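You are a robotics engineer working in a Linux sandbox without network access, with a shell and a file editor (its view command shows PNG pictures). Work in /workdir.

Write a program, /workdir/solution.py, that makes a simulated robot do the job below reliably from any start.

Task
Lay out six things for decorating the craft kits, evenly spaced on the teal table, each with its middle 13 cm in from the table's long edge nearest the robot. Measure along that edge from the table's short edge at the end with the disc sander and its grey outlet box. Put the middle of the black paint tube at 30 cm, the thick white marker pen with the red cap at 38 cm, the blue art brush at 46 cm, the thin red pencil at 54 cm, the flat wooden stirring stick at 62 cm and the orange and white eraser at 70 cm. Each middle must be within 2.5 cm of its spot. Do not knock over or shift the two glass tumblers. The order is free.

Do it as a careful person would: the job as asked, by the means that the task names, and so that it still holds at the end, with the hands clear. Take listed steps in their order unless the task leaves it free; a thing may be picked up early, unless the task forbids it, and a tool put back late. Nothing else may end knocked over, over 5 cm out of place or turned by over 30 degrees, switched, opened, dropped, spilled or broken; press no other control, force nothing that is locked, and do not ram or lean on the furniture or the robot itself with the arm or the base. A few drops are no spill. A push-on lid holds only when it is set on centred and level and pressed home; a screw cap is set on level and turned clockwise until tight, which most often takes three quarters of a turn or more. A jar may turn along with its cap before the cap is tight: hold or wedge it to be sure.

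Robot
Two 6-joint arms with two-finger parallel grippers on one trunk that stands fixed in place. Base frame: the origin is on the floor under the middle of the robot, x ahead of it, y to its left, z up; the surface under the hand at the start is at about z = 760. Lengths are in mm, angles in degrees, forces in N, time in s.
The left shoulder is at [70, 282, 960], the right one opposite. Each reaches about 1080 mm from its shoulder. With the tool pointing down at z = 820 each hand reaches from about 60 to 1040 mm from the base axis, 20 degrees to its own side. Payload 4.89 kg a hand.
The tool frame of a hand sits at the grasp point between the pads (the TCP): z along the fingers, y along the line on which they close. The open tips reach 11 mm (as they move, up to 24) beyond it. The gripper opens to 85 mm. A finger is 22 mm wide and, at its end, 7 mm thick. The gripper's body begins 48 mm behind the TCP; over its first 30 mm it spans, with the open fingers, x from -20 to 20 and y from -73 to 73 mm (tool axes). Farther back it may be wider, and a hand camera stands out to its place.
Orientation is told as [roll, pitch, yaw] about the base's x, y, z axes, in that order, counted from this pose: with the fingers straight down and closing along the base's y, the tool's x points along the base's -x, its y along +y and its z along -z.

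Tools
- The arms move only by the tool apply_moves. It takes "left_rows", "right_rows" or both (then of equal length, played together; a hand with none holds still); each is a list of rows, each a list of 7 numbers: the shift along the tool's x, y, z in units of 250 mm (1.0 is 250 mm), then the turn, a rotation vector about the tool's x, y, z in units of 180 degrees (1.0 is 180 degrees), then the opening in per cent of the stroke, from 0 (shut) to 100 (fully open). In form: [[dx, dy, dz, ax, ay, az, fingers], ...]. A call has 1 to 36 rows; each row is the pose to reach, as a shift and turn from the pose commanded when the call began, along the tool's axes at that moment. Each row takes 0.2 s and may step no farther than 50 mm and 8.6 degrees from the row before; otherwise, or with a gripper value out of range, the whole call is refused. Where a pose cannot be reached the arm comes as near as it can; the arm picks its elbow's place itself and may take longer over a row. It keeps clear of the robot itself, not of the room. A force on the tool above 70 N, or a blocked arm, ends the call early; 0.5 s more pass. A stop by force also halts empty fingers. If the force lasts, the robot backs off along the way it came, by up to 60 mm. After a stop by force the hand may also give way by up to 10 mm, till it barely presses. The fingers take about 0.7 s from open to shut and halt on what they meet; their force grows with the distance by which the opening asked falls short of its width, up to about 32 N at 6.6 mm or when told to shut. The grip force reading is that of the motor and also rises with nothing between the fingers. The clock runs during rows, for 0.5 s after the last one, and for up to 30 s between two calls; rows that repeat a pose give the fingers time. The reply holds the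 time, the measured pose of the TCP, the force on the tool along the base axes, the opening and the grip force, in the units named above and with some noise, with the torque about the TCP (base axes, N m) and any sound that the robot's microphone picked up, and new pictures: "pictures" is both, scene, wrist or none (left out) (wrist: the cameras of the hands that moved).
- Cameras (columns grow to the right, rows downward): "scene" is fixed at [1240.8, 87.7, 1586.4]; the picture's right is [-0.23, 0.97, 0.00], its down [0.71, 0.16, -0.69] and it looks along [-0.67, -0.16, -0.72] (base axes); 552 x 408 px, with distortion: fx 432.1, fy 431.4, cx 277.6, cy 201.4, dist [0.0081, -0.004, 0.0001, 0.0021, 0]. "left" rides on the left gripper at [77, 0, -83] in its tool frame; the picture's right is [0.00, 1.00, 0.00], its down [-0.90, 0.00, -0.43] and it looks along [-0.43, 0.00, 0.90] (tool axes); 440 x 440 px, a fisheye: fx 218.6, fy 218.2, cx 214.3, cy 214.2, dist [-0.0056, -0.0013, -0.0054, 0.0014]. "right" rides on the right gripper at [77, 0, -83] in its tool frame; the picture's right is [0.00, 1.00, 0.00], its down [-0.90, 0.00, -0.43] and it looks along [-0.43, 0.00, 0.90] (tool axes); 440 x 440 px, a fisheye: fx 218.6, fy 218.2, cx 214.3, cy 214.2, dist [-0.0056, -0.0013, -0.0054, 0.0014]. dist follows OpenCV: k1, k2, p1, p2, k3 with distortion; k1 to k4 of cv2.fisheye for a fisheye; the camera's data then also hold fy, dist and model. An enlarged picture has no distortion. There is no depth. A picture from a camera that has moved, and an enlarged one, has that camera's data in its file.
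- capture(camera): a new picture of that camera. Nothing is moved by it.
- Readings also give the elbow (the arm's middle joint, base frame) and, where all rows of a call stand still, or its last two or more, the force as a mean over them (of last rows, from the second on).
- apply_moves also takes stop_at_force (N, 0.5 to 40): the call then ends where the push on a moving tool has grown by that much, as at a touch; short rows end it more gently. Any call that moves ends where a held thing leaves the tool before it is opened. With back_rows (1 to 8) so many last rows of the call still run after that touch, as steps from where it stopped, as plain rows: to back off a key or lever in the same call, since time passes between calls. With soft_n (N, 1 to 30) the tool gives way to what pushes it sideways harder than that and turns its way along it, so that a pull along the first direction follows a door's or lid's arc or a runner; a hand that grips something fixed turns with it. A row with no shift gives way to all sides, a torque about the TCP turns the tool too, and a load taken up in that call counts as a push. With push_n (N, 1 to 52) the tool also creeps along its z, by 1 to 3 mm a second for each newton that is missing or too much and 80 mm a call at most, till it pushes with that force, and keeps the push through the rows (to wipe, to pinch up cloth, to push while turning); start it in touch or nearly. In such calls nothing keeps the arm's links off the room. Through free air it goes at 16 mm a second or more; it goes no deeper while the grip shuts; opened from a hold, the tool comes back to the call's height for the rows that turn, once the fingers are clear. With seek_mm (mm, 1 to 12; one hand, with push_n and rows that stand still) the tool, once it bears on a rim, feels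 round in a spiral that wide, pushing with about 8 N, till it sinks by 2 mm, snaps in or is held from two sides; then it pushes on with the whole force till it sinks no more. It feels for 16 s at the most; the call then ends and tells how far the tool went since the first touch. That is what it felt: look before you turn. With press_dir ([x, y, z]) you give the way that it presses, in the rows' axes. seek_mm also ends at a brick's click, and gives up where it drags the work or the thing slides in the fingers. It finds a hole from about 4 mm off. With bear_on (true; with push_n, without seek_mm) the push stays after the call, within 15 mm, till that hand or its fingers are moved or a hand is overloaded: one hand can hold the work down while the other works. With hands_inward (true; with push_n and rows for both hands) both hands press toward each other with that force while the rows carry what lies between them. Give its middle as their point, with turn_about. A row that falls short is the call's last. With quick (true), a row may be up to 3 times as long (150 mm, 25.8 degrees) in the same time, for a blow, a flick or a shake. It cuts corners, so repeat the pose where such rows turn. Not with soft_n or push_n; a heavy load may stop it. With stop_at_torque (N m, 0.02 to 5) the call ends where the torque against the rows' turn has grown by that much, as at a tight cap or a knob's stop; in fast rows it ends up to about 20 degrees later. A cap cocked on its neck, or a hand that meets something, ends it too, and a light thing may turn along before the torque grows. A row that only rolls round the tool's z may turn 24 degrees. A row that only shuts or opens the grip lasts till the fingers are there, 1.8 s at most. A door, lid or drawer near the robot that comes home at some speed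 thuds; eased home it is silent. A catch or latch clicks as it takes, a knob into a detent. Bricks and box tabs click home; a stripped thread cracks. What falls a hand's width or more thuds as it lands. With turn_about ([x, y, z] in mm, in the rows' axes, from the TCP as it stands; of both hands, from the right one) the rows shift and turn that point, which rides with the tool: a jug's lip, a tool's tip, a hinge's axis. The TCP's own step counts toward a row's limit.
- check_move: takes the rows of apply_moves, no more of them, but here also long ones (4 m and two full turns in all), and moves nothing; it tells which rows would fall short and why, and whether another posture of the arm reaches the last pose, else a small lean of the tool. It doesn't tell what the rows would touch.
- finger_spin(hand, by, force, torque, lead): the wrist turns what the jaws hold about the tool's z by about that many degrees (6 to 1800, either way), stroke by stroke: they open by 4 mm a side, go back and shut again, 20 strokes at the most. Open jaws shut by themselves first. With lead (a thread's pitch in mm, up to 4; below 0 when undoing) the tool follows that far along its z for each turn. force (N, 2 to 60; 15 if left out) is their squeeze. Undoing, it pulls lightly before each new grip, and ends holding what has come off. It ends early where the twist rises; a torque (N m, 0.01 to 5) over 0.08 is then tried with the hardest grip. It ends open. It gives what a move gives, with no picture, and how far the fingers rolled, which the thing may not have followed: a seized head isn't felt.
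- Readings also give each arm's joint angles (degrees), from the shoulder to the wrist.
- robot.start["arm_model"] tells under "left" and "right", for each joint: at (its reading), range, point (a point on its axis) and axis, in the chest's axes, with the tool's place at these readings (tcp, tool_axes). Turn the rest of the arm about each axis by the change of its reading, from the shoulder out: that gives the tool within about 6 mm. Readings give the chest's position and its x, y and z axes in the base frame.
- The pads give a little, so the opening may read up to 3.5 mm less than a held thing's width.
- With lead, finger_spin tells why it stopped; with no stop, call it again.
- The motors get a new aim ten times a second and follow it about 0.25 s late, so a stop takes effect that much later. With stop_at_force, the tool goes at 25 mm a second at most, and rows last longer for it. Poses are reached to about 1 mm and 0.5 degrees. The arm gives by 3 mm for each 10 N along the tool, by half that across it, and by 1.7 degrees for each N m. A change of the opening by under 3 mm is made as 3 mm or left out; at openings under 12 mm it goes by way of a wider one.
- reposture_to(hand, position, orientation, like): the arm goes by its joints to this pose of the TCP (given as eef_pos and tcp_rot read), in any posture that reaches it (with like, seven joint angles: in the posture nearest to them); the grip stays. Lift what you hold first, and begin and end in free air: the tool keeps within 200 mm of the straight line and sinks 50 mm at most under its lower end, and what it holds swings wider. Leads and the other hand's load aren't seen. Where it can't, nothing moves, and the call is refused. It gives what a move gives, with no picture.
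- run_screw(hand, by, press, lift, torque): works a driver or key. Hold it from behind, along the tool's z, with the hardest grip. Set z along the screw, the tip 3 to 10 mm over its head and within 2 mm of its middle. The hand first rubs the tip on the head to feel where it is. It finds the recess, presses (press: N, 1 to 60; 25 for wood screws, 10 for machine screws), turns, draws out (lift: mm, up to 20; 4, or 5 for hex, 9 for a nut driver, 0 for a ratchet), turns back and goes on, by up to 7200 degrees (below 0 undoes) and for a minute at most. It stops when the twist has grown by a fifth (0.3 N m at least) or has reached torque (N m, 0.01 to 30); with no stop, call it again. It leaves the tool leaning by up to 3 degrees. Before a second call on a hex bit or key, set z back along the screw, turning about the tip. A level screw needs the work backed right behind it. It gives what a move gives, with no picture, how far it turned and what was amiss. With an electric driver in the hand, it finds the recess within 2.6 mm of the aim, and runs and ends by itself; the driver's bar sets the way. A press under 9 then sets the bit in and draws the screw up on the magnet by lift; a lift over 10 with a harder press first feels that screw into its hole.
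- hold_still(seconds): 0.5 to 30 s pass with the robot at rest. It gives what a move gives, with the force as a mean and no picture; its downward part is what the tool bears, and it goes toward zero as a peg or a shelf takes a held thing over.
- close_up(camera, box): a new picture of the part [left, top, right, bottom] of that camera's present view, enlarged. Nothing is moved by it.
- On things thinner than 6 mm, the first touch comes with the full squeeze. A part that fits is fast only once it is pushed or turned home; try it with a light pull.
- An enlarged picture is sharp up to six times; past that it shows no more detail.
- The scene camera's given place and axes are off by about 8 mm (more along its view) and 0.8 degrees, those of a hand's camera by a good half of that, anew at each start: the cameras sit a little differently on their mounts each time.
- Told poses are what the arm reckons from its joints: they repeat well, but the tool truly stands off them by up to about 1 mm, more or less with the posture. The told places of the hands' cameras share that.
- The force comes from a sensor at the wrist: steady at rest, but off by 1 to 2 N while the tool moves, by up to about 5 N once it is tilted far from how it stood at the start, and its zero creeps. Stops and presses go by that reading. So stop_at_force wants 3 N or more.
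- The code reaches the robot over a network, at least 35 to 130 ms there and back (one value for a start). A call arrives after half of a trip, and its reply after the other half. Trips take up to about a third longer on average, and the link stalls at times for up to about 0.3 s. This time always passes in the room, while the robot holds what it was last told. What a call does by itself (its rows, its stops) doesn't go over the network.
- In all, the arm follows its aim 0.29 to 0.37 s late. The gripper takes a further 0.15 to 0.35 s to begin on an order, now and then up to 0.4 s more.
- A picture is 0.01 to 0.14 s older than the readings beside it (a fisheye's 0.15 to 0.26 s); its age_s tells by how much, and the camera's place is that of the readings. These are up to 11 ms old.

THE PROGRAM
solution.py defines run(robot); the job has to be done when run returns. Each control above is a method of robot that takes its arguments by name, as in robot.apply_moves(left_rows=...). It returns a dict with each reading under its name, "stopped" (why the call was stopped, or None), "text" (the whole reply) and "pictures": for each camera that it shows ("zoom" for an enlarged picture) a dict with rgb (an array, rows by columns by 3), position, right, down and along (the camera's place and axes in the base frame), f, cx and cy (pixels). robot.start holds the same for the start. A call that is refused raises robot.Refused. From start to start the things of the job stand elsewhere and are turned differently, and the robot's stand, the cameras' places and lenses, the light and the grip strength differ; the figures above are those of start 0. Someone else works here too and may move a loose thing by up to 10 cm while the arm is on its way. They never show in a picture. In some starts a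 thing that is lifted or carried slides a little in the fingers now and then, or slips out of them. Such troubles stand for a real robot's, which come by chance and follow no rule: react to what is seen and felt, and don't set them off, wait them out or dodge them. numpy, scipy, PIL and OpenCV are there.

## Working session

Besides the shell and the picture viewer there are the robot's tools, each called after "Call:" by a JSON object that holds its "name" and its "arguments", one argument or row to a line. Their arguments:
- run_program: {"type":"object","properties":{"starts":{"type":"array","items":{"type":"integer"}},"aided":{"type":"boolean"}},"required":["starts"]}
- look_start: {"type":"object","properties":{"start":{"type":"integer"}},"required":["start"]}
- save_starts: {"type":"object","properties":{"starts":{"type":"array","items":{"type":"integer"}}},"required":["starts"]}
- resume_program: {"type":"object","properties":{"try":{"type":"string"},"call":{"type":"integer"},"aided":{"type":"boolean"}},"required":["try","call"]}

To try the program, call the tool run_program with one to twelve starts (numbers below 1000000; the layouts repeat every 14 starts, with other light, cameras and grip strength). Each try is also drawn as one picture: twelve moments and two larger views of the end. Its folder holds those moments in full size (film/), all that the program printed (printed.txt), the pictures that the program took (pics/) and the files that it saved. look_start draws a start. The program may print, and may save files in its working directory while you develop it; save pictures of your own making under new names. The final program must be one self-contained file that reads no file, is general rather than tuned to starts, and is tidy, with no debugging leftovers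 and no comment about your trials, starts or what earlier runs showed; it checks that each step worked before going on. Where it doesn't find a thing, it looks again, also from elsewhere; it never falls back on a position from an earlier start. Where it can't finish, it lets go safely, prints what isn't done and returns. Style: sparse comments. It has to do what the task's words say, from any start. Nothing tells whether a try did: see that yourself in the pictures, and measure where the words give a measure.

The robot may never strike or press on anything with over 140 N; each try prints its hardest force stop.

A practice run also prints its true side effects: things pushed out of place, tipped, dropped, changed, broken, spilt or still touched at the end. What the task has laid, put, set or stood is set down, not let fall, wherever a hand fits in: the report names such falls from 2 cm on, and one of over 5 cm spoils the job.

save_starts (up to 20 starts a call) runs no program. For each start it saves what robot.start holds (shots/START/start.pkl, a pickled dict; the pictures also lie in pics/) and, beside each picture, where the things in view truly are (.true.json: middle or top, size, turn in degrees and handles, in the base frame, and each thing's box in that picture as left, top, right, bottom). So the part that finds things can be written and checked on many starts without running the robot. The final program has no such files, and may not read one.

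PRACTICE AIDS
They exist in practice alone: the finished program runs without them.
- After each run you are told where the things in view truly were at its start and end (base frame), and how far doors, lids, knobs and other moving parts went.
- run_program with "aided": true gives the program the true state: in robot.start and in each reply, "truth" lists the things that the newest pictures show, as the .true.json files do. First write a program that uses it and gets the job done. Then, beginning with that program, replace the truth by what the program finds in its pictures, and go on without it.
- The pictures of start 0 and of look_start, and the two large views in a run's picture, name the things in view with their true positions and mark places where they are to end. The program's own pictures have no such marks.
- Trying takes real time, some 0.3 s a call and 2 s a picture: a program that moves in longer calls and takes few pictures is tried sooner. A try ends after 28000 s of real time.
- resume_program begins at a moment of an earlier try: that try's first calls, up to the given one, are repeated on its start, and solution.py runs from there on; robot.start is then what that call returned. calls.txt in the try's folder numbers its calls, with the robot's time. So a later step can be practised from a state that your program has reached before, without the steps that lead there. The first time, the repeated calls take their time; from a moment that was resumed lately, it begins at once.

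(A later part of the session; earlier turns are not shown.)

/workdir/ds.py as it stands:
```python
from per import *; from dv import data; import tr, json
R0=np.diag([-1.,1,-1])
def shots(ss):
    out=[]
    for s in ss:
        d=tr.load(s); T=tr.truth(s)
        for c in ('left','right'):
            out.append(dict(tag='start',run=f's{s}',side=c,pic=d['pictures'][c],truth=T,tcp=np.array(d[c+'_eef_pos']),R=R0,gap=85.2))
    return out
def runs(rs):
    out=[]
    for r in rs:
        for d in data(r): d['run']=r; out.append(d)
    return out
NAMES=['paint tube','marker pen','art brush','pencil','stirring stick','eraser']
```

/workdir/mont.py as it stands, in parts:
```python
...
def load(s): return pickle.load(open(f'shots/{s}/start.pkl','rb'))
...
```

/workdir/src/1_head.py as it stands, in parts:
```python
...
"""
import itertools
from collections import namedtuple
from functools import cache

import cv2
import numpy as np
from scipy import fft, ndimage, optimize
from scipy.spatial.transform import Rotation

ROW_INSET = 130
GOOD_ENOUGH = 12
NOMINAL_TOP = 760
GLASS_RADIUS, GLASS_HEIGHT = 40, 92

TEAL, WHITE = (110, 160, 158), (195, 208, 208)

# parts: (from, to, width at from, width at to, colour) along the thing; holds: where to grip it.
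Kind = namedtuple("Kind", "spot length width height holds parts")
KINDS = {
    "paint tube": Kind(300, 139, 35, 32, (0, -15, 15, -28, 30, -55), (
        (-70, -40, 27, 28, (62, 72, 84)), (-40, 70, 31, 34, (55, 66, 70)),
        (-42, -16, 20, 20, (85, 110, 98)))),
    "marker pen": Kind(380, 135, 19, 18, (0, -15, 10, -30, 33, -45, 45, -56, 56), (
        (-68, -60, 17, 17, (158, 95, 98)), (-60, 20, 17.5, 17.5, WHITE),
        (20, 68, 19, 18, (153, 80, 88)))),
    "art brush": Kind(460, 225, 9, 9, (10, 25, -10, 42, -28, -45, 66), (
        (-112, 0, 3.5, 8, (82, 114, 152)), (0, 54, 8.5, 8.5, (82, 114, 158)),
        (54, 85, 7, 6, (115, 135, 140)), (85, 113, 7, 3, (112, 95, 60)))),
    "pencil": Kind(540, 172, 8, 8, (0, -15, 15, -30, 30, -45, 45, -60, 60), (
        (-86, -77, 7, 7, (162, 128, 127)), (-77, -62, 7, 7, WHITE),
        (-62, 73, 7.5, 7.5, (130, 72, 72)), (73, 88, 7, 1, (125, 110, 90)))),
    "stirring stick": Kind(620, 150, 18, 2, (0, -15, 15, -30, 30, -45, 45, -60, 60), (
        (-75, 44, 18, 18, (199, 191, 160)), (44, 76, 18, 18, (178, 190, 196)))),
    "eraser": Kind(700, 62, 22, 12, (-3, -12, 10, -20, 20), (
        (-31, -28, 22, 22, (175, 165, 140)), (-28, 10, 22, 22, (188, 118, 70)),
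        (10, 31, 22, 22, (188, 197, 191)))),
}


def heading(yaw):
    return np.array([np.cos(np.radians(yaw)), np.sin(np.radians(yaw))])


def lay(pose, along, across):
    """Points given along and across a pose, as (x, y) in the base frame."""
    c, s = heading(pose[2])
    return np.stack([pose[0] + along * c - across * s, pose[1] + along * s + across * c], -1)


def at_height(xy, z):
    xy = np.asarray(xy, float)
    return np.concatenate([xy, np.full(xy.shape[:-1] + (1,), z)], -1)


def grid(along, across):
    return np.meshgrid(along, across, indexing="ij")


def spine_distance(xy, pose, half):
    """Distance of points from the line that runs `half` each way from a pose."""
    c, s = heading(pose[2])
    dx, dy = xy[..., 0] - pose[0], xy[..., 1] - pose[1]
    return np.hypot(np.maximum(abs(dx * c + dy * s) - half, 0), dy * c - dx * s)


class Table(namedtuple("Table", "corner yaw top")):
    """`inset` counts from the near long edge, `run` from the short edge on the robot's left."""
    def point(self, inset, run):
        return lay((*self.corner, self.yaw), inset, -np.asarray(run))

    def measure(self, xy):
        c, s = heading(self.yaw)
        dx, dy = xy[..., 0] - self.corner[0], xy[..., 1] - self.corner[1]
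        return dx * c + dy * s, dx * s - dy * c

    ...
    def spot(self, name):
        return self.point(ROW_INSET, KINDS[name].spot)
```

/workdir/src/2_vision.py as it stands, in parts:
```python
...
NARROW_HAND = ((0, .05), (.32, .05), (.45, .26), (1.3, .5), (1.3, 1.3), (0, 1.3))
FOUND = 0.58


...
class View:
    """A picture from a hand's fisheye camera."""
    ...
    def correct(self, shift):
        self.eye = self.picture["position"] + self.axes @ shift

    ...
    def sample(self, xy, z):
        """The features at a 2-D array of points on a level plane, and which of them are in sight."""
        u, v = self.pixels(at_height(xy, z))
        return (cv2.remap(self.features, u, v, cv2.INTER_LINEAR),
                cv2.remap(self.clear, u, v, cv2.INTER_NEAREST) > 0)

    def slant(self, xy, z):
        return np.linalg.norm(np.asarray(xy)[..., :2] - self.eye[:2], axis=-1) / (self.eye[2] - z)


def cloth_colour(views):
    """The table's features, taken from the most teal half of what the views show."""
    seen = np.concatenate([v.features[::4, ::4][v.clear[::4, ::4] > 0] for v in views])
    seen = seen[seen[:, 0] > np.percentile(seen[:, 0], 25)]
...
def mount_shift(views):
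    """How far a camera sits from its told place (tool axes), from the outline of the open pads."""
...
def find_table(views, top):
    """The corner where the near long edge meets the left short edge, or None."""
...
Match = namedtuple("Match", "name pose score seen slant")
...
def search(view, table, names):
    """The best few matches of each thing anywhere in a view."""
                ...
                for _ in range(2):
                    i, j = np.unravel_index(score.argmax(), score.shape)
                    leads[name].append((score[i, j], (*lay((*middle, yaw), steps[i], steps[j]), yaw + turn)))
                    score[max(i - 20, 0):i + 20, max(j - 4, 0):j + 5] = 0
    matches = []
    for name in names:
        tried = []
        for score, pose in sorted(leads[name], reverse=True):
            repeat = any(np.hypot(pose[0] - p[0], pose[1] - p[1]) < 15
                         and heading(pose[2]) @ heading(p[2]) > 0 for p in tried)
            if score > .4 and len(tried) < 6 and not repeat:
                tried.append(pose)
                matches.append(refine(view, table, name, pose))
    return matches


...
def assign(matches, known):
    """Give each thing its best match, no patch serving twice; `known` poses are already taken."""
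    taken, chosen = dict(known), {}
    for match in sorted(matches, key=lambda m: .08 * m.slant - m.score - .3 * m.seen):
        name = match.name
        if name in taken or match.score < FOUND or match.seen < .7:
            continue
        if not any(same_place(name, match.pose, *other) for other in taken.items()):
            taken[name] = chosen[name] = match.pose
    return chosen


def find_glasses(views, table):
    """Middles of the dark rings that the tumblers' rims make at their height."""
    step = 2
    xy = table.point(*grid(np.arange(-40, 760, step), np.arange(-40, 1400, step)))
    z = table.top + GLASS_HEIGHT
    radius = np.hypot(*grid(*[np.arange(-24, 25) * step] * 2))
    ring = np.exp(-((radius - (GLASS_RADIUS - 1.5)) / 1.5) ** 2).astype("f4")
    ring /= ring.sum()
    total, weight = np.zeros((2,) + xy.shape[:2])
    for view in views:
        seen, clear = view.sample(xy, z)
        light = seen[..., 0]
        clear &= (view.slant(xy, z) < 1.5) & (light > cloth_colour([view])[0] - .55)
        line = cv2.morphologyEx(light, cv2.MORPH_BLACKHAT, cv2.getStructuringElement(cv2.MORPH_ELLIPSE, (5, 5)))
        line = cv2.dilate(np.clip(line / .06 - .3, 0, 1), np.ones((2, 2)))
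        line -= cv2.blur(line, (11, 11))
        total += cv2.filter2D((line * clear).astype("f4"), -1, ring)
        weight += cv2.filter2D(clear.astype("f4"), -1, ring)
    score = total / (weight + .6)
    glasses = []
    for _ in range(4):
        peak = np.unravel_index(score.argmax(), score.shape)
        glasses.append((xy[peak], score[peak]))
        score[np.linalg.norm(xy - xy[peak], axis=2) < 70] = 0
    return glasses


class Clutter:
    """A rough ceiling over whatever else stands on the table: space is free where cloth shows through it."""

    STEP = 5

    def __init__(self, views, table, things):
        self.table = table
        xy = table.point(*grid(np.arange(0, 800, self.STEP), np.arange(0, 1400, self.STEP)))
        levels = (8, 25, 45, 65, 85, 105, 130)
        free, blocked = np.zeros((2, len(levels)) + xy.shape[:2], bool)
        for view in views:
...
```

```bash
cd /workdir && cp src/2_vision.py v/2_vision_old.py && python3 - <<'E'
import re
h=open('src/1_head.py').read()
a=h.index('import itertools'); b=h.index('def heading')
h=h[:a]+'''import itertools
from collections import Counter, namedtuple
from functools import cache

import cv2
import numpy as np
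from scipy import fft, ndimage, optimize
from scipy.spatial.transform import Rotation

ROW_INSET = 130
GOOD_ENOUGH = 10
NOMINAL_TOP = 760
GLASS_RADIUS, GLASS_HEIGHT = 40, 92

TEAL, WHITE = (110, 160, 158), (195, 208, 208)

# sure: the match score that counts as found. holds: where along it to grip, best first.
# parts: (from, to, width at from, width at to, colour) along the thing.
Kind = namedtuple("Kind", "spot length width height sure holds parts")
KINDS = {
    "paint tube": Kind(300, 139, 35, 32, .54, (0, -15, 15, -28, 30, -55), (
        (-70, -40, 27, 28, (62, 72, 84)), (-40, 70, 31, 34, (55, 66, 70)),
        (-42, -16, 20, 20, (85, 110, 98)))),
    "marker pen": Kind(380, 135, 19, 18, .72, (0, -15, 10, -30, 33, -45, 45, -56, 56), (
        (-68, -60, 17, 17, (158, 95, 98)), (-60, 20, 17.5, 17.5, WHITE),
        (20, 68, 19, 18, (153, 80, 88)))),
    "art brush": Kind(460, 225, 9, 9, .6, (10, 25, -10, 42, -28, -45, 66), (
        (-112, 0, 3.5, 8, (82, 114, 152)), (0, 54, 8.5, 8.5, (82, 114, 158)),
        (54, 85, 7, 6, (115, 135, 140)), (85, 113, 7, 3, (112, 95, 60)))),
    "pencil": Kind(540, 172, 8, 8, .6, (0, -15, 15, -30, 30, -45, 45, -60, 60), (
        (-86, -77, 7, 7, (162, 128, 127)), (-77, -62, 7, 7, WHITE),
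        (-62, 73, 7.5, 7.5, (130, 72, 72)), (73, 88, 7, 1, (125, 110, 90)))),
    "stirring stick": Kind(620, 150, 18, 2, .74, (0, -15, 15, -30, 30, -45, 45, -60, 60), (
        (-75, 44, 18, 18, (199, 191, 160)), (44, 76, 18, 18, (178, 190, 196)))),
    "eraser": Kind(700, 62, 22, 12, .65, (-3, -12, 10, -20, 20), (
        (-31, -28, 22, 22, (175, 165, 140)), (-28, 10, 22, 22, (188, 118, 70)),
        (10, 31, 22, 22, (188, 197, 191)))),
}


def wrap(angle):
    return (angle + 180) % 360 - 180


def apart(a, b):
    return np.hypot(a[0] - b[0], a[1] - b[1])


'''+h[b:]
open('src/1_head.py','w').write(h)
v=open('src/2_vision.py').read()
v=v.replace('FOUND = 0.58\n','')
v=v[:v.index('\n\nclass Clutter')]
v=v.replace('''repeat = any(np.hypot(pose[0] - p[0], pose[1] - p[1]) < 15
                         and heading(pose[2]) @ heading(p[2]) > 0 for p in tried)''','''repeat = any(apart(pose, p) < 15 and abs(wrap(pose[2] - p[2])) < 90 for p in tried)''')
v=v.replace('''if name in taken or match.score < FOUND or match.seen < .7:''','''if name in taken or match.score < KINDS[name].sure or match.seen < .7:''')
v=v.replace('''            taken[name] = chosen[name] = match.pose''','''            taken[name], chosen[name] = match.pose, match''')
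v=v.replace('def find_glasses(views, table):','def find_glasses(views, table, least):')
a=v.index('    glasses = []\n')
v=v[:a]+'''    glasses = []
    while len(glasses) < 2 and score.max() > least:
        glasses.append(xy[np.unravel_index(score.argmax(), score.shape)])
        score[np.linalg.norm(xy - glasses[-1], axis=2) < 70] = 0
    return glasses

'''
v=v.replace('''        return np.linalg.norm(np.asarray(xy)[..., :2] - self.eye[:2], axis=-1) / (self.eye[2] - z)
''','''        return np.linalg.norm(np.asarray(xy)[..., :2] - self.eye[:2], axis=-1) / (self.eye[2] - z)

    def shows(self, name, pose, z, max_slant):
        spine = lay(pose, np.linspace(-.5, .5, 20)[None] * KINDS[name].length, 0)
        return self.slant(pose, z) < max_slant and self.sample(spine, z)[1].mean() > .8
''')
open('src/2_vision.py','w').write(v)
E
cat > src/3_arm.py <<'E'

# ---------------------------------------------------------------- moving

OPEN = 85
HOVER, TRANSIT, LOOKOUT = 150, 200, 250


def hand_axes(yaw, pitch=0, roll=0):
    return Rotation.from_euler("xyz", [roll, pitch, yaw], degrees=True).as_matrix() * [-1, 1, -1]


def tip_length(gap):
    """How far the finger tips stand out beyond the TCP."""
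    return np.interp(gap, (0, 17, 29, 42, 59, 85), (23.8, 24.1, 23.6, 22.1, 18.9, 10.8))


@cache
def hand_outline(gap):
    """Points on the fingers, the gripper's body and the camera, in tool axes."""
    pad, tip = gap / 2, tip_length(gap)
    corners = np.array([(11, pad, tip), (11, pad + 7.5, tip), (11, pad + 15, tip - 13),
                        (14, pad + 15, tip - 35), (20, pad + 31, tip - 47), (20, 70, -66), (20, 70, -78)])
    edge = np.concatenate([np.linspace(a, b, 3, endpoint=False) for a, b in zip(corners, corners[1:])])
    fingers = [edge * [x, y, 1] for x in (-1, 0, 1) for y in (-1, 1)]
    body = at_height(np.dstack(grid(np.linspace(-65, 100, 8), np.linspace(-30, 30, 4))), -76)
    return np.concatenate([*fingers, body.reshape(-1, 3)])


class Arm:
    def __init__(self, robot, side):
        self.robot, self.side = robot, side
        self.base = np.add(robot.start["chest position"], robot.start["arm_model"][side]["point"][0])
        self.opening, self.parked, self.mount = OPEN, False, np.zeros(3)
        self.read(robot.start)

    def read(self, reply):
        roll, pitch, self.yaw = reply[f"{self.side}_tcp_rot"]
        self.axes = hand_axes(self.yaw, pitch, roll)
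        self.tcp = np.array(reply[f"{self.side}_eef_pos"], float)
        self.gap = reply[f"{self.side}_finger_gap"]
        self.stopped = reply["stopped"]

    def play(self, steps, **options):
        rows = [[*step, self.opening / OPEN * 100] for step in steps]
        self.read(self.robot.apply_moves(**{f"{self.side}_rows": rows}, **options))

    def move(self, tcp, axes, step=45, **options):
        """Go in a straight line; tells whether the hand got there unhindered."""
        self.parked = False
        shift = self.axes.T @ (tcp - self.tcp)
        turn = Rotation.from_matrix(self.axes.T @ axes).as_rotvec(degrees=True)
        count = int(min(max(np.linalg.norm(shift) / step, np.linalg.norm(turn) / 8) + 1, 36))
        self.play([np.r_[shift / 250, turn / 180] * (k + 1) / count for k in range(count)], **options)
        return not self.stopped and np.linalg.norm(tcp - self.tcp) < 4

    def feel(self, tcp, axes, force=4):
        return self.move(tcp, axes, step=4, stop_at_force=force)

    def set_fingers(self, opening):
        self.opening = opening
        self.play([np.zeros(6)] * 3)

    def overreach(self, tcp, axes):
        wrist = tcp - 242 * axes[:, 2] - self.base
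        return np.hypot(*wrist[:2]) - np.hypot(np.sqrt(max(808 ** 2 - wrist[2] ** 2, 0)) + 100, 133)

    def nearest(self, xy, z, axes):
        """The reachable point closest to the given one, at its height."""
        tcp, outward = at_height(xy, z), (xy - self.base[:2]) / apart(xy, self.base)
        return tcp - max(self.overreach(tcp, axes), 0) * at_height(outward, 0)

    def rise(self, z):
        if self.tcp[2] < z - 5:
            self.move(self.nearest(self.tcp[:2], z, self.axes), self.axes)

    def travel(self, xy, z, yaw, safe_z):
        """Go up, across with the fingers open, and down."""
        height, axes = max(z, safe_z), hand_axes(yaw)
        self.rise(height)
        self.opening = OPEN
        if self.move(self.nearest(xy, height, axes), axes) and z < height:
            self.move(self.nearest(xy, z, axes), axes)

    def park(self):
        if not self.parked:
            z = self.base[2] + 130
            self.travel(self.base[:2] + [320, np.copysign(150, self.base[1])], z, 0, z)
            self.parked = True

    def look(self):
        if self.opening == OPEN and self.gap < OPEN - 1:
            self.set_fingers(OPEN)
        picture = self.robot.capture(camera=self.side)["pictures"][self.side]
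        view = View(picture, self.tcp, self.axes, self.gap)
        view.correct(self.mount)
        return view


class Grip(namedtuple("Grip", "arm name hold flip pitch gap")):
    """A way to hold a thing: `hold` along it, turned from it by `flip`, leaning by `pitch`.

    A stance is the pose on the table of the pads' lowest edge.
    """

    def stance(self, pose):
        return np.array([*lay(pose, self.hold, 0), wrap(pose[2] + self.flip)])

    def edge(self):
        return np.array([-11 * np.sign(self.pitch), 0, tip_length(self.gap)])

    def target(self, stance, z):
        axes = hand_axes(stance[2], self.pitch)
        return at_height(stance[:2], z) - axes @ self.edge(), axes

    def edge_now(self):
        return self.arm.tcp + self.arm.axes @ self.edge()

    def load_now(self):
        yaw = self.arm.yaw - self.flip
        return np.array([*(self.edge_now()[:2] - self.hold * heading(yaw)), yaw])

    def holding(self):
        kind, arm = KINDS[self.name], self.arm
        return (max(.35 * kind.width, 2) < arm.gap < kind.width + 6
                and "left the tool" not in (arm.stopped or ""))

    def hand_points(self):
        return (hand_outline(self.gap) - self.edge()) @ hand_axes(0, self.pitch).T

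    def load_points(self):
        kind = KINDS[self.name]
        along, across = grid(np.linspace(-.5, .5, 15) * kind.length - self.hold,
                             np.array([-.5, 0, .5]) * kind.width)
        return at_height(lay((0, 0, self.flip), along, across), 0).reshape(-1, 3)

E
cat > src/4_scene.py <<'E'

# ---------------------------------------------------------------- planning

SANDER_END, SANDER_END_HEIGHT = 215, 145
LIFTS = {30: 0, 43: 2, 115: 14}
EASY, TIGHT = 5, 20

Plan = namedtuple("Plan", "cost grip goal route lift")


class Scene:
    """Where the table, the things and the glasses are believed to be."""

    def __init__(self, views, table):
        self.views, self.table = views, table
        self.things, self.last_seen = {}, {}
        self.glasses, self.touches, self.failures = [], [], []

    def update(self, views):
        table = self.table

        def shown(name, max_slant):
            return any(v.shows(name, self.things[name].pose, table.top, max_slant) for v in views)

        wanted = [name for name in KINDS if name not in self.things or shown(name, 1.1)]
        matches = [match for view in views for match in search(view, table, wanted)]
        matches += [refine(view, table, name, self.things[name].pose)
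                    for view in views for name in wanted if name in self.things]
        found = assign(matches, {n: m.pose for n, m in self.things.items() if n not in wanted})
        for name in wanted:
            old, new = self.things.get(name), found.get(name)
            if new and (not old or new.slant < old.slant + .15
                        or apart(new.pose, old.pose) > 4 + 12 * new.slant):
                self.things[name], self.last_seen[name] = new, new.pose
            elif old and not new and shown(name, .7):
                del self.things[name]
        for glass in find_glasses(views, table, .18 if len(views) > 1 else .23):
            if all(apart(glass, old) > 12 for old in self.glasses):
                self.glasses = [old for old in self.glasses if apart(glass, old) > 130] + [glass]

    def expect(self, name, pose):
        self.things[name], self.last_seen[name] = Match(name, pose, 0, 0, np.inf), pose

    def touched(self, height):
        """The lowest of the fingers' touches is the table's top."""
        self.touches.append(height)
        top = min(self.touches)
        if len(self.touches) > 1 and abs(top - self.table.top) > 3:
            self.table = find_table(self.views, top) or self.table._replace(top=top)

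    def in_place(self, name, within=GOOD_ENOUGH):
        match = self.things.get(name)
        return bool(match) and match.slant < .8 and apart(match.pose, self.table.spot(name)) < within

    def failed_grips(self, name):
        return [grip for grip, pose in self.failures
                if grip.name == name and apart(pose, self.things[name].pose) < 8]

    def risk(self, name, points, paths, lift=0):
        """How near points come to all but the named thing; `paths` is an array (..., stances, 3)."""
        xy = lay(np.moveaxis(np.asarray(paths), -1, 0)[..., None], points[:, 0], points[:, 1])
        z = points[:, 2] + lift

        def room(pose, length, width, height):
            low = z < height + 25
            beside = spine_distance(xy[..., low, :], pose, (length - width) / 2) - width / 2
            return np.maximum(beside, z[low] - height).min((-1, -2), initial=25)

        run = self.table.measure(xy[..., z < SANDER_END_HEIGHT, :])[1]
        total = (SANDER_END - run.min((-1, -2), initial=SANDER_END)) / 10
        for glass in self.glasses:
            gap = room((*glass, 0), 2 * GLASS_RADIUS, 2 * GLASS_RADIUS, GLASS_HEIGHT)
            total += np.where(gap < 6, np.inf, np.maximum(22 - gap, 0) ** 2 / 16)
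        for other, match in self.things.items():
            if other != name:
                kind = KINDS[other]
                gap = room(match.pose, kind.length + kind.width / 2, kind.width, kind.height)
                total += np.clip(9 - gap, 0, 12) ** 2 / 4
        return total

    def grips(self, arms, name, goal):
        """Each way to take a thing and set it down at the goal, with its cost."""
        kind, pose, top = KINDS[name], self.things[name].pose, self.table.top
        # Upright pads ride over a flat thing; leaning, their corners catch its edges.
        pitches = {-25: 0, -33: 1, 25: 2} if kind.height < 5 else {0: 0, -20: 2, 20: 2.5, -33: 4, 33: 4.5}
        flips = [flip for flip in (0, 180) if abs(wrap(pose[2] + flip - self.table.yaw)) < 110]
        for arm, hold, flip, pitch, slack in itertools.product(arms, kind.holds, flips, pitches, (18, 9)):
            grip = Grip(arm, name, hold, flip, pitch, kind.width + slack)
            start, end = grip.stance(pose), grip.stance((*goal, self.table.yaw - flip))
            overreach = max(arm.overreach(*grip.target(s, top + HOVER - 25)) for s in (start, end))
            if overreach > 0:
                continue
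            hand = grip.hand_points()
            cost = (self.risk(name, hand, [start]) + self.risk(name, np.r_[hand, grip.load_points()], [end])
                    + pitches[pitch] + abs(hold - kind.holds[0]) / 25 + .8 * (slack < 18)
                    + .4 * arm.parked + max(overreach + 60, 0) / 40
                    + sum(4 * np.exp(-abs(hold - g.hold) / 25) + (pitch == g.pitch) + (arm is g.arm)
                          for g in self.failed_grips(name)))
            if np.isfinite(cost):
                yield cost, grip, start, end

    def route(self, grip, start, end):
        """A low way from one stance to another, straight or with one bend: (cost, stances, lift)."""
        points = np.r_[grip._replace(gap=KINDS[grip.name].width).hand_points(), grip.load_points()]
        middle = (start + end) / 2
        places = self.table.point(*grid(np.arange(110, 500, 40), np.arange(240, 900, 40))).reshape(-1, 2)
        bends = [bend for bend in at_height(places, middle[2])
                 if apart(bend, start) + apart(bend, end) < apart(start, end) + 300
                 and grip.arm.overreach(*grip.target(bend, self.table.top + HOVER)) < 0]
        best = (np.inf, None, None)
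        for vias, (lift, dislike) in itertools.product(([middle], [middle] + bends), LIFTS.items()):
            if best[0] > dislike + .5:
                vias = np.array(vias)
                paths = np.concatenate([np.linspace(start, vias, 16, axis=1), np.linspace(vias, end, 16, axis=1)], 1)
                detour = apart(vias.T, start) + apart(vias.T, end) - apart(start, end)
                costs = self.risk(grip.name, points, paths, lift) + detour / 200 + dislike
                k = costs.argmin()
                if costs[k] < best[0]:
                    best = (costs[k], [vias[k], end] if k else [end], lift)
        return best

    def plan(self, arms, name, goal):
        best = Plan(np.inf, None, goal, None, None)
        for cost, grip, start, end in sorted(self.grips(arms, name, goal), key=lambda g: g[0])[:4]:
            if cost + 1 < best.cost:
                extra, route, lift = self.route(grip, start, end)
                if cost + extra < best.cost:
                    best = Plan(cost + extra, grip, goal, route, lift)
        return best

    def free_place(self, name):
        """The roomiest place behind the row, for a thing that has to wait."""
        places = self.table.point(*grid((350, 390), np.arange(340, 650, 20))).reshape(-1, 2)
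        grip = Grip(None, name, 0, 0, 0, KINDS[name].width + 30)
        stances = at_height(places, self.table.yaw)[:, None]
        risks = self.risk(name, np.r_[grip.hand_points(), grip.load_points()], stances)
        return places[(risks + apart(places.T, places.mean(0)) / 500).argmin()]

    def next_plan(self, arms, names):
        """The first easy move to a spot; failing that the cheapest, or one that clears the way."""
        plans = []
        for name in names:
            plans.append(self.plan(arms, name, self.table.spot(name)))
            if plans[-1].cost < EASY:
                return plans[-1]
        for name, direct in zip(names, list(plans)):
            pose, kind = self.things[name].pose, KINDS[name]
            in_way = any(spine_distance(self.table.spot(n), pose, kind.length / 2 + 80) < 45
                         for n in names if n != name)
            if direct.cost > TIGHT and (in_way or not direct.grip):
                aside = self.plan(arms, name, self.free_place(name))
                if apart(aside.goal, pose) > 30:
                    plans.append(aside._replace(cost=aside.cost + TIGHT))
        return min(plans, key=lambda plan: plan.cost)

E
cat > src/5_job.py <<'E'

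# ---------------------------------------------------------------- the job

SWEEP = {"left": ((540, 480), (780, 480), (790, 270), (540, 270), (560, 60), (800, 60)),
         "right": ((790, -150), (570, -160), (700, -330), (540, -420))}
SWEEP_SHIFTS = ((0, 0), (-70, 90), (40, -50))
MAX_TRIES, MAX_HUNTS = 12, 3


class Job:
    def __init__(self, robot):
        self.arms = [Arm(robot, "left"), Arm(robot, "right")]
        self.scene, self.held = None, None
        self.tries, self.hunts = Counter(), Counter()

    @property
    def top(self):
        return self.scene.table.top if self.scene else NOMINAL_TOP

    def view_from(self, arm, xy, height, yaw=0):
        for other in self.arms:
            if other is not arm:
                other.park()
        arm.travel(np.asarray(xy[:2]), self.top + height, yaw, self.top + TRANSIT)
        return arm.look()

    def look_at(self, xy, height, arm=None, yaw=0):
        arm = arm or min(self.arms, key=lambda a: apart(a.base, xy) + 60 * a.parked)
        self.scene.update([self.view_from(arm, xy, height, yaw)])

    def sweep(self, shift):
        views = []
        for arm in self.arms:
            own = [self.view_from(arm, np.add(xy, shift), LOOKOUT) for xy in SWEEP[arm.side]]
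            if not self.scene:
                for view in own:
                    view.correct(0 * arm.mount)
                arm.mount = mount_shift(own)
                for view in own:
                    view.correct(arm.mount)
            views += own
        return views

    def survey(self):
        """Find the table, the glasses and the things, sweeping again from elsewhere if need be."""
        views = []
        for shift in SWEEP_SHIFTS:
            views += self.sweep(shift)
            table = find_table(views, self.top)
            if table:
                self.scene = Scene(views, table)
                self.scene.update(views)
                if len(self.scene.glasses) >= 2 and len(self.scene.things) == len(KINDS):
                    break
        return bool(self.scene)

    def hunt(self, name):
        """Look for a thing around where it was last seen, then everywhere."""
        scene = self.scene
        if name in scene.last_seen:
            for offset in ((90, 0), (40, 110), (40, -110), (-50, 0)):
                if name not in scene.things:
                    self.look_at(scene.last_seen[name][:2] + offset, LOOKOUT - 15 * self.hunts[name])
        if name not in scene.things:
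            self.hunts[name] += 1
            scene.update(self.sweep(SWEEP_SHIFTS[self.hunts[name] % len(SWEEP_SHIFTS)]))

    def still_there(self, grip, pose):
        fit = refine(grip.arm.look(), self.scene.table, grip.name, pose)
        return fit.seen < .35 or fit.score > .45 and apart(fit.pose, pose) < 9

    def pick(self, grip, pose):
        """Come down until the fingers touch the table either side of the thing, and shut them."""
        arm, stance = grip.arm, grip.stance(pose)
        if not arm.move(*grip.target(stance, self.top + HOVER - 25)):
            return False
        arm.set_fingers(grip.gap)
        if not arm.feel(*grip.target(stance, self.top + 45), force=5):
            return False
        if not self.scene.failed_grips(grip.name) and not self.still_there(grip, pose):
            return False
        if arm.feel(*grip.target(stance, self.top - 20)) or not arm.stopped:
            return False
        height = grip.edge_now()[2]
        self.scene.touched(height)
        if height > self.top + 4:
            return False
        kind = KINDS[grip.name]
        if kind.height >= 5:
            arm.move(*grip._replace(gap=kind.width).target(stance, height + 1))
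        self.held = grip
        arm.set_fingers(0)
        return grip.holding()

    def carry(self, grip, route, lift):
        arm, z = grip.arm, self.top + lift
        careful = any(self.scene.table.measure(stance)[1] < SANDER_END + 60 for stance in route)
        for k, stance in enumerate(route):
            options = {"stop_at_force": 6} if careful else {}
            if not (arm.move(*grip.target(stance, z), step=30 if k else 12, **options) and grip.holding()):
                return False
        return True

    def lower(self, grip):
        """Feel down with the held thing; tells whether it came to rest at the table's height."""
        arm = grip.arm
        for force in (4, 9):
            if grip.holding() and grip.edge_now()[2] > self.top + 5:
                arm.feel(arm.tcp - [0, 0, grip.edge_now()[2] - self.top + 6], arm.axes, force)
        return not grip.holding() or grip.edge_now()[2] < self.top + 10

    def let_go(self):
        grip, self.held = self.held, None
        if grip:
            self.lower(grip)
            grip.arm.set_fingers(max(grip.gap, grip.arm.gap + 8))

    def transfer(self, plan):
        """Look closely at a thing, take it to the goal, and look at the result."""
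        scene, arm, name = self.scene, plan.grip.arm, plan.grip.name
        before = scene.things[name].pose
        self.look_at(before, HOVER, arm, wrap(before[2] + plan.grip.flip))
        if name not in scene.things or scene.in_place(name) or apart(scene.things[name].pose, before) > 25:
            return
        pose, (cost, grip, _, route, lift) = scene.things[name].pose, scene.plan([arm], name, plan.goal)
        if cost > plan.cost + EASY:
            return
        if self.pick(grip, pose):
            route = [grip.stance(pose), *route]
            if self.carry(grip, route, lift) and not self.lower(grip):
                self.carry(grip, route[::-1], lift)
            pose = grip.load_now()
        scene.failures.append((grip, scene.things[name].pose))
        self.let_go()
        arm.rise(self.top + HOVER)
        scene.expect(name, pose)
        self.scene.update([self.view_from(arm, pose, HOVER, arm.yaw)])

    def step(self):
        """Do one thing toward the finished row; tells whether there was anything left to try."""
        scene = self.scene
        for name in KINDS:
            if name not in scene.things and self.hunts[name] < MAX_HUNTS:
                self.hunt(name)
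                return True
        names = [n for n in KINDS if n in scene.things and not scene.in_place(n) and self.tries[n] < MAX_TRIES]
        if not names:
            return False
        plan = scene.next_plan(self.arms, names)
        name = plan.grip.name if plan.grip else names[0]
        self.tries[name] += 1
        if plan.grip:
            self.transfer(plan)
        else:
            self.look_at(scene.things[name].pose, TRANSIT)
        return True

    def inspect_row(self):
        for run in (620, 380):
            self.look_at(self.scene.table.point(ROW_INSET + 50, run), TRANSIT)

    def work(self):
        for arm in self.arms:
            arm.rise(self.top + LOOKOUT)
        if not self.survey():
            return
        inspected = False
        for _ in range(150):
            if self.step():
                inspected = False
            elif inspected:
                return
            else:
                self.inspect_row()
                inspected = True

    def retire(self):
        self.let_go()
        for arm in self.arms:
            arm.rise(self.top + HOVER)
            arm.park()

    def report(self):
        if not self.scene:
            print("Not done: the table's corner was not found, so nothing was moved.")
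            return
        undone = [name for name in KINDS if not self.scene.in_place(name, 20)]
        for name in undone:
            print(f"Not done: the {name} " + ("is not on its spot." if name in self.scene.things else "was not found."))
        if not undone:
            print("All six things are on their spots.")


def run(robot):
    job = Job(robot)
    try:
        job.work()
    except robot.Refused as refusal:
        print(f"A move was refused: {refusal}")
    finally:
        job.retire()
        job.report()
E
cat > src/9_dev.py <<'E'


# ---- dev only
import pickle, time
_run = run
def run(robot):
    DATA, TR, LOG, JOB = [], {}, open('log.txt', 'w'), []
    def log(*a):
        print(*a, file=LOG)
    def say(*a):
        print(*a); log(*a)
    def truth(r):
        for t in r.get('truth', []):
            n = t['name']
            if 'kit' in n or 'cord' in n or 'bag' in n or 'yaw' not in t: continue
            held = JOB and JOB[0].held and JOB[0].held.name
            if n in TR and n != held and np.linalg.norm(np.array(t['centre']) - TR[n]['centre']) > 3.5:
                say('  MOVED', n, TR[n]['centre'], TR[n]['yaw'], '->', t['centre'], t['yaw'], t['tilt'])
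            TR[n] = t
    truth(robot.start)
    read0, look0, init0, up0, tr0 = Arm.read, Arm.look, Job.__init__, Scene.update, Job.transfer
    def read(s, r):
        read0(s, r); truth(r)
        log('   ', r['clock'], s.side, r[s.side + '_eef_pos'], r[s.side + '_tcp_rot'], s.gap, r[s.side + '_contact_force'], (r['stopped'] or '')[:110])
        if r['stopped'] and 'changed by as much' not in r['stopped']: say('  STOP', r['clock'], r['stopped'][:120])
    Arm.read = read
    cap0 = robot.capture
    class Rb:
        def __getattr__(s, k): return getattr(robot, k)
        def capture(s, **k):
            r = cap0(**k); truth(r); return r
    def look(s):
        v = look0(s); p = dict(v.picture); p['png'] = cv2.imencode('.png', p.pop('rgb'))[1]
        DATA.append(dict(tag=str(len(DATA)), side=s.side, pic=p, truth=dict(TR), tcp=s.tcp, R=s.axes, gap=s.gap, mount=s.mount))
        log('  look', len(DATA) - 1)
        return v
    Arm.look = look
    def init(s, r):
        init0(s, r); JOB.append(s)
    Job.__init__ = init
    def update(s, views):
        old = dict(s.things); og = list(s.glasses); up0(s, views)
        for n in KINDS:
            m = s.things.get(n)
            if m is None: say('  lost', n, 'look', len(DATA) - 1)
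            elif m is not old.get(n):
                e = (m.pose[:2] - TR[n]['centre'][:2]).round(1) if n in TR else ''
                log('  seen', n, m.pose.round(1), 'score %.2f seen %.2f slant %.2f' % m[2:], e)
                if n in old and apart(m.pose, old[n].pose) > 8: say('  jump', n, old[n].pose.round(), '->', m.pose.round(), '%.2f' % m.score, 'look', len(DATA) - 1)
        if len(og) != len(s.glasses) or any(a is not b for a, b in zip(og, s.glasses)):
            say('  glasses', [g.round().tolist() for g in s.glasses], 'table', s.table.corner.round(1), round(s.table.yaw, 1))
    Scene.update = update
    pick0, still0, carry0, lower0 = Job.pick, Job.still_there, Job.carry, Job.lower
    plan0 = Scene.plan
    LAST = []
    def plan(s, *a):
        t = time.time(); p = plan0(s, *a); LAST[:] = [p]
        log('  plan', a[1], round(float(p.cost), 1), p.grip and (p.grip.arm.side, *p.grip[2:]), p.lift, p.route and np.round(p.route).tolist(), '%.1fs' % (time.time() - t))
        return p
    Scene.plan = plan
    def pick(s, grip, pose):
        ok = pick0(s, grip, pose); p = LAST[0]
        say(grip.name, grip.arm.side[0], *grip[2:], 'cost %.1f' % p.cost, 'legs', len(p.route), 'lift', p.lift, 'ok' if ok else 'FAILED z %.1f' % grip.edge_now()[2], grip.arm.gap)
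        return ok
    Job.pick = pick
    def still(s, grip, pose):
        global refine
        r0 = refine
        def rf(*a):
            f = r0(*a); log('  low', grip.name, (f.pose - pose).round(1), 'score %.2f seen %.2f' % f[2:4]); return f
        refine = rf
        try: return still0(s, grip, pose)
        finally: refine = r0
    Job.still_there = still
    def carry(s, grip, *a):
        ok = carry0(s, grip, *a)
        if not ok: say('  CARRY FAILED', grip.arm.tcp, grip.arm.gap, grip.arm.stopped)
        return ok
    Job.carry = carry
    try:
        _run(Rb())
    finally:
        if JOB and JOB[0].scene:
            sc = JOB[0].scene
            say('touches', np.round(sc.touches, 1).tolist(), 'looks', len(DATA))
        pickle.dump(DATA, open('data.pkl', 'wb')); LOG.close()
E
cat > build.sh <<'E'
#!/bin/bash
cd /workdir
cat src/1_head.py src/2_vision.py src/3_arm.py src/4_scene.py src/5_job.py > prog.py
if [ "$1" = dev ]; then cat prog.py src/9_dev.py > solution.py; else cp prog.py solution.py; fi
python3 -c "import ast;ast.parse(open('solution.py').read())" && wc -l solution.py
E
chmod +x build.sh; ./build.sh dev
cat > t9.py <<'E'
from prog import *; import tr,time
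from ds import NAMES
class Rb: pass
for s in range(14):
    T=tr.truth(s); c=T['craft table']['centre']; tb=Table(np.array([c[0]-676,c[1]+1100.]),0,760)
    r=Rb(); r.start=tr.load(s); arms=[Arm(r,'left'),Arm(r,'right')]
    sc=Scene([],tb); sc.glasses=[np.array(T[n]['centre'][:2]) for n in('rinsing glass','tumbler')]
    for n in NAMES: sc.things[n]=Match(n,np.array([*T[n]['centre'][:2],T[n]['yaw']]),1,1,.3)
    out=[]; t=time.time()
    for k in range(12):
        names=[n for n in KINDS if not sc.in_place(n)]
        if not names: break
        p=sc.next_plan(arms,names); g=p.grip
        out.append(f"{g.name.split()[-1]} {g.arm.side[0]} {g.hold} {g.pitch} {g.gap-KINDS[g.name].width} c{p.cost:.1f} n{len(p.route)} l{p.lift}")
        sc.things[g.name]=Match(g.name,np.array([*p.goal,180]),1,1,.3)
        for a in arms: a.parked=a is not g.arm
    print(s,' | '.join(out),'%.1fs'%(time.time()-t))
E
python3 t9.py
```

```text
941 solution.py
0 tube l 0 0 18 c0.0 n1 l30 | pen l 0 0 18 c0.0 n1 l30 | brush l 10 0 18 c0.0 n1 l30 | pencil l 0 0 18 c0.0 n1 l30 | stick l 0 -25 18 c0.0 n1 l30 | eraser l -3 0 18 c0.0 n1 l30 0.5s
1 tube l 0 0 18 c0.0 n1 l30 | pen l 0 0 18 c0.1 n2 l30 | brush l 10 0 18 c0.0 n1 l30 | pencil l 0 0 18 c0.0 n1 l30 | stick l 0 -25 18 c0.0 n1 l30 | eraser l -3 0 18 c0.0 n1 l30 0.5s
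2 tube r 0 0 18 c0.0 n1 l30 | pen l 0 0 9 c1.3 n1 l30 | brush l 10 0 18 c0.0 n1 l30 | pencil l 0 0 18 c0.0 n1 l30 | stick l 0 -25 18 c0.0 n1 l30 | eraser l -3 0 18 c0.0 n1 l30 0.5s
3 tube l 0 0 18 c0.0 n1 l30 | pen l 0 0 18 c0.0 n1 l30 | brush l 10 0 18 c0.0 n1 l30 | pencil l 0 0 18 c0.2 n1 l30 | stick l 0 -25 18 c0.0 n1 l30 | eraser l -3 0 18 c0.0 n1 l30 0.5s
4 tube l 0 0 18 c0.4 n1 l30 | pen l -45 0 18 c2.9 n2 l30 | brush l 10 0 18 c0.0 n1 l30 | pencil l 0 0 18 c0.0 n1 l30 | stick l 0 -25 18 c0.3 n1 l30 | eraser l -3 0 18 c0.0 n1 l30 0.5s
5 tube l 0 0 18 c0.0 n1 l30 | pen l 0 0 18 c0.0 n1 l30 | brush l 10 0 18 c0.0 n1 l30 | pencil l 0 0 18 c0.0 n1 l30 | stick l 0 -25 18 c0.0 n1 l30 | eraser l -3 0 18 c0.0 n1 l30 0.6s
6 tube l 0 0 18 c0.0 n1 l30 | pen l 0 0 9 c1.4 n1 l30 | brush l 10 0 18 c0.0 n1 l30 | pencil l 0 0 18 c0.0 n1 l30 | stick l 0 -25 18 c0.0 n1 l30 | eraser l -3 0 18 c0.0 n1 l30 0.4s
7 tube r 0 0 18 c0.2 n1 l30 | brush l -28 0 18 c4.0 n1 l30 | pen l 0 0 18 c0.0 n1 l30 | pencil l 0 0 18 c1.5 n1 l30 | stick l 0 -25 18 c0.3 n1 l30 | eraser l -3 0 18 c0.0 n1 l30 0.4s
8 tube r 0 0 18 c0.1 n1 l30 | pen l 56 0 18 c2.6 n1 l30 | brush l 10 0 18 c0.0 n1 l30 | pencil l 30 0 18 c1.2 n1 l30 | stick l 0 -25 18 c0.0 n1 l30 | eraser l -3 0 18 c0.0 n1 l30 0.5s
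9 tube r 0 0 18 c0.0 n1 l30 | pen l 0 0 18 c0.4 n1 l30 | brush l 10 0 18 c0.0 n1 l30 | pencil l 0 0 18 c0.0 n1 l30 | stick l 0 -25 18 c0.0 n1 l30 | eraser l -3 0 18 c0.0 n1 l30 0.5s
10 tube r 0 0 18 c0.0 n1 l30 | pen r 56 20 18 c4.7 n1 l30 | brush r 10 0 18 c0.0 n1 l30 | pencil r 0 0 9 c2.4 n1 l30 | stick r 0 -25 18 c0.0 n1 l30 | eraser r -3 0 18 c0.0 n1 l30 0.5s
11 tube l 0 0 18 c0.0 n1 l30 | pen l 33 0 18 c1.3 n1 l30 | brush l 10 0 18 c0.0 n1 l30 | pencil l 0 0 18 c0.0 n1 l30 | stick l 0 -25 18 c0.0 n1 l30 | eraser l -3 0 18 c0.0 n1 l30 0.4s
12 tube l 0 0 18 c0.0 n1 l30 | brush l 10 0 18 c0.0 n1 l30 | pencil l 0 0 18 c0.0 n1 l30 | stick l 0 -25 18 c0.0 n1 l30 | eraser l -3 0 18 c0.0 n1 l30 | pen l 0 0 18 c6.2 n2 l30 2.3s
13 tube l 0 0 18 c0.0 n1 l30 | pencil l 0 0 18 c0.0 n1 l30 | stick l 0 -25 18 c0.0 n1 l30 | eraser l -3 0 18 c0.0 n1 l30 | brush l 66 20 9 c7.0 n1 l30 | pen l 0 0 18 c0.0 n1 l30 1.0s
```

```bash
cd /workdir && python3 - <<'E'
s=open('src/3_arm.py').read()
s=s.replace('''    corners = np.array([(11, pad, tip), (11, pad + 7.5, tip), (11, pad + 15, tip - 13),
                        (14, pad + 15, tip - 35), (20, pad + 31, tip - 47), (20, 70, -66), (20, 70, -78)])''','''    corners = np.array([(11, pad, tip), (11, pad + 7.5, tip), (11, pad + 7.5, tip - 9),
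                        (11, pad + 14, tip - 13), (14, pad + 15, tip - 35), (20, pad + 31, tip - 47),
                        (20, 70, -66), (20, 70, -82)])''')
open('src/3_arm.py','w').write(s)
s=open('src/4_scene.py').read()
s=s.replace('np.clip(9 - gap, 0, 12) ** 2 / 4','np.clip(8 - gap, 0, 12) ** 2 / 4')
open('src/4_scene.py','w').write(s)
E
./build.sh dev; python3 t9.py | tail -8
```

```text
942 solution.py
6 tube l 0 0 18 c0.0 n1 l30 | pen l 0 0 9 c0.8 n1 l30 | brush l 10 0 18 c0.0 n1 l30 | pencil l 0 0 18 c0.0 n1 l30 | stick l 0 -25 18 c0.0 n1 l30 | eraser l -3 0 18 c0.0 n1 l30 0.4s
7 tube r 0 0 18 c0.2 n1 l30 | brush l -28 0 18 c3.4 n1 l30 | pen l 0 0 18 c0.0 n1 l30 | pencil l 0 0 18 c1.5 n1 l30 | stick l 0 -25 18 c0.3 n1 l30 | eraser l -3 0 18 c0.0 n1 l30 0.5s
8 tube r 0 0 18 c0.1 n1 l30 | pen l 56 0 18 c2.6 n1 l30 | brush l 10 0 18 c0.0 n1 l30 | pencil l 0 0 18 c0.1 n1 l30 | stick l 0 -25 18 c0.0 n1 l30 | eraser l -3 0 18 c0.0 n1 l30 0.5s
9 tube r 0 0 18 c0.0 n1 l30 | pen l 0 0 18 c0.4 n1 l30 | brush l 10 0 18 c0.0 n1 l30 | pencil l 0 0 18 c0.0 n1 l30 | stick l 0 -25 18 c0.0 n1 l30 | eraser l -3 0 18 c0.0 n1 l30 0.5s
10 tube r 0 0 18 c0.0 n1 l30 | pen r 56 20 18 c4.7 n1 l30 | brush r 10 0 18 c0.0 n1 l30 | pencil r 0 0 9 c0.8 n1 l30 | stick r 0 -25 18 c0.0 n1 l30 | eraser r -3 0 18 c0.0 n1 l30 0.5s
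11 tube l 0 0 18 c0.0 n1 l30 | pen l 33 0 18 c1.3 n1 l30 | brush l 10 0 18 c0.0 n1 l30 | pencil l 0 0 18 c0.0 n1 l30 | stick l 0 -25 18 c0.0 n1 l30 | eraser l -3 0 18 c0.0 n1 l30 0.4s
12 tube l 0 0 18 c0.0 n1 l30 | brush l 10 0 18 c0.0 n1 l30 | pencil l 0 0 18 c0.0 n1 l30 | stick l 0 -25 18 c0.0 n1 l30 | eraser l -3 0 18 c0.0 n1 l30 | pen l 0 0 18 c6.2 n2 l30 2.3s
13 tube l 0 0 18 c0.0 n1 l30 | pencil l 0 0 18 c0.0 n1 l30 | stick l 0 -25 18 c0.0 n1 l30 | eraser l -3 0 18 c0.0 n1 l30 | brush l 66 20 9 c5.8 n1 l30 | pen l 0 0 18 c0.0 n1 l30 0.9s
```

Call:
{"name": "run_program", "arguments": {
  "starts": [4,10],
  "aided": true
}}

```text
start 4: the program ran to its end; ended at 272 s after 168 calls; force stops 0; side effects: none; picture: runs/009_start4/film.png
truly, at the start (base frame, mm): paint tube middle [529.0, -290.0, 775.0], turned 160.0 degrees; craft table middle [1116.0, -500.0, 739.0], turned 90.0 degrees; marker pen middle [817.0, 183.0, 769.0], turned -180.0 degrees; art brush middle [689.0, 99.0, 765.0], turned 180.0 degrees; pencil middle [693.0, -8.0, 764.0], turned 180.0 degrees; stirring stick middle [876.0, -43.0, 761.0], turned 180.0 degrees; eraser middle [478.0, -191.0, 766.0], turned -180.0 degrees; tumbler middle [495.0, -553.0, 806.0], turned -79.0 degrees; rinsing glass middle [780.0, 271.0, 806.0], turned 23.0 degrees; disc sander plug middle [632.0, 450.0, 845.0], turned 90.0 degrees; craft kit in cellophane middle [735.0, -231.0, 765.0], turned 66.0 degrees; craft kit in cellophane middle [754.0, -358.0, 768.0], turned 68.0 degrees; disc sander cord middle [793.0, 422.0, 768.0]; craft kit in cellophane middle [891.0, -277.0, 771.0], turned 66.0 degrees; craft kit in cellophane middle [877.0, -420.0, 773.0], turned 75.0 degrees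; paper gift bag middle [661.0, -664.0, 874.0]
truly, at the end (base frame, mm): paint tube middle [566.0, 298.0, 775.0], turned -179.0 degrees; craft table middle [1116.0, -500.0, 739.0], turned 90.0 degrees; marker pen middle [569.0, 218.0, 769.0], turned -180.0 degrees; art brush middle [568.0, 136.0, 765.0], turned 180.0 degrees; pencil middle [570.0, 57.0, 764.0], turned -180.0 degrees; stirring stick middle [572.0, -23.0, 761.0], turned 180.0 degrees; eraser middle [569.0, -103.0, 766.0], turned 180.0 degrees; tumbler middle [495.0, -553.0, 806.0], turned -79.0 degrees; rinsing glass middle [780.0, 271.0, 806.0], turned 23.0 degrees; paper gift bag middle [661.0, -664.0, 874.0]; disc sander plug middle [632.0, 450.0, 845.0], turned 90.0 degrees; paper gift bag middle [684.0, -798.0, 874.0]; paper gift bag middle [758.0, -657.0, 874.0]
truly, parts that move: sander switch turns from 8 (shut) to -8 (open) degrees: 8 at the start, 8 to 8 on the way, 8 at the end
  glasses [[492.0, -551.0], [780.0, 266.0]] table [436.4 597. ] 0.2
paint tube l 0 180 0 53 cost 0.4 legs 1 lift 30 ok 34.3
marker pen l -45 180 0 37 cost 4.5 legs 2 lift 30 ok 16.8
  MOVED art brush [689.0, 99.0, 765.0] 180.0 -> [687.0, 20.0, 765.0] -163.0 36
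  MOVED pencil [693.0, -8.0, 764.0] 180.0 -> [694.0, -12.0, 764.0] -175.0 0
art brush l 10 180 0 27 cost 0.0 legs 1 lift 30 FAILED z 804.9 26.9
  jump art brush [691.  96. 180.] -> [686.  21. 198.] 0.78 look 18
art brush l -45 180 0 27 cost 2.2 legs 1 lift 30 ok 6.5
pencil l 0 180 0 26 cost 0.0 legs 1 lift 30 ok 6.5
  lost pencil look 24
stirring stick l 0 180 -25 36 cost 0.2 legs 1 lift 30 ok 18.0
eraser l -3 180 0 40 cost 0.0 legs 1 lift 30 ok 22.1
All six things are on their spots.
touches [760.3, 759.9, 760.0, 760.1, 760.0, 759.8] looks 34

start 10: the program ran to its end; ended at 293 s after 175 calls; force stops 0; side effects: none; picture: runs/009_start10/film.png
truly, at the start (base frame, mm): paint tube middle [479.0, -340.0, 775.0], turned 160.0 degrees; craft table middle [1066.0, -550.0, 739.0], turned 90.0 degrees; marker pen middle [571.0, 120.0, 769.0], turned -180.0 degrees; art brush middle [644.0, 87.0, 765.0], turned 180.0 degrees; pencil middle [778.0, -1.0, 764.0], turned 180.0 degrees; stirring stick middle [805.0, -35.0, 761.0], turned 180.0 degrees; eraser middle [426.0, -228.0, 766.0], turned -180.0 degrees; tumbler middle [503.0, -633.0, 806.0], turned -156.0 degrees; rinsing glass middle [702.0, 240.0, 806.0], turned -169.0 degrees; disc sander plug middle [582.0, 400.0, 845.0], turned 90.0 degrees; disc sander cord middle [743.0, 372.0, 768.0]; craft kit in cellophane middle [685.0, -281.0, 765.0], turned 66.0 degrees; craft kit in cellophane middle [704.0, -408.0, 768.0], turned 68.0 degrees; craft kit in cellophane middle [841.0, -327.0, 771.0], turned 66.0 degrees; craft kit in cellophane middle [827.0, -470.0, 773.0], turned 75.0 degrees
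truly, at the end (base frame, mm): paint tube middle [520.0, 251.0, 775.0], turned 179.0 degrees; craft table middle [1066.0, -550.0, 739.0], turned 90.0 degrees; marker pen middle [518.0, 173.0, 769.0], turned -179.0 degrees; art brush middle [518.0, 92.0, 765.0], turned -179.0 degrees; pencil middle [519.0, 12.0, 764.0], turned -180.0 degrees; stirring stick middle [519.0, -70.0, 761.0], turned 179.0 degrees; eraser middle [518.0, -148.0, 766.0], turned -180.0 degrees; tumbler middle [503.0, -633.0, 806.0], turned -156.0 degrees; rinsing glass middle [702.0, 240.0, 806.0], turned -169.0 degrees; paper gift bag middle [611.0, -714.0, 874.0]; disc sander plug middle [582.0, 400.0, 845.0], turned 90.0 degrees; paper gift bag middle [708.0, -707.0, 874.0]; paper gift bag middle [634.0, -848.0, 874.0]
truly, parts that move: sanding disc turns from 0 (shut) to 360 (open) degrees: 0 at the start, 0 to 0 on the way, 0 at the end; sander switch turns from 8 (shut) to -8 (open) degrees: 8 at the start, 8 to 8 on the way, 8 at the end; kitchen scale tare button slides from 0 (shut) to 2 (open) mm: -0 at the start, -0 to -0 on the way, -0 at the end
  glasses [[504.0, -633.0], [701.0, 240.0]] table [385.6 550.8] 0.2
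paint tube r 0 180 0 53 cost 0.0 legs 1 lift 30 ok 34.4
marker pen r 56 180 20 37 cost 4.7 legs 1 lift 30 ok 19.9
art brush r 10 180 0 27 cost 0.0 legs 1 lift 30 ok 8.8
  MOVED pencil [778.0, -1.0, 764.0] 180.0 -> [834.0, 21.0, 764.0] -179.0 2
pencil r 0 180 0 17 cost 0.8 legs 1 lift 30 FAILED z 761.6 0.0
  jump pencil [777.  -1. 180.] -> [832.  22. 181.] 0.94 look 21
pencil l 0 180 0 26 cost 0.8 legs 1 lift 30 ok 7.6
stirring stick l 0 180 -25 36 cost 0.0 legs 1 lift 30 ok 17.6
  jump pencil [ 517.   13. -180.] -> [565.  13.   0.] 0.92 look 27
  jump pencil [565.  13.   0.] -> [517.  13. 180.] 0.96 look 28
eraser l -3 180 0 40 cost 0.0 legs 1 lift 30 ok 22.1
All six things are on their spots.
touches [760.1, 759.7, 759.6, 760.8, 759.6, 759.6, 759.9] looks 34
```

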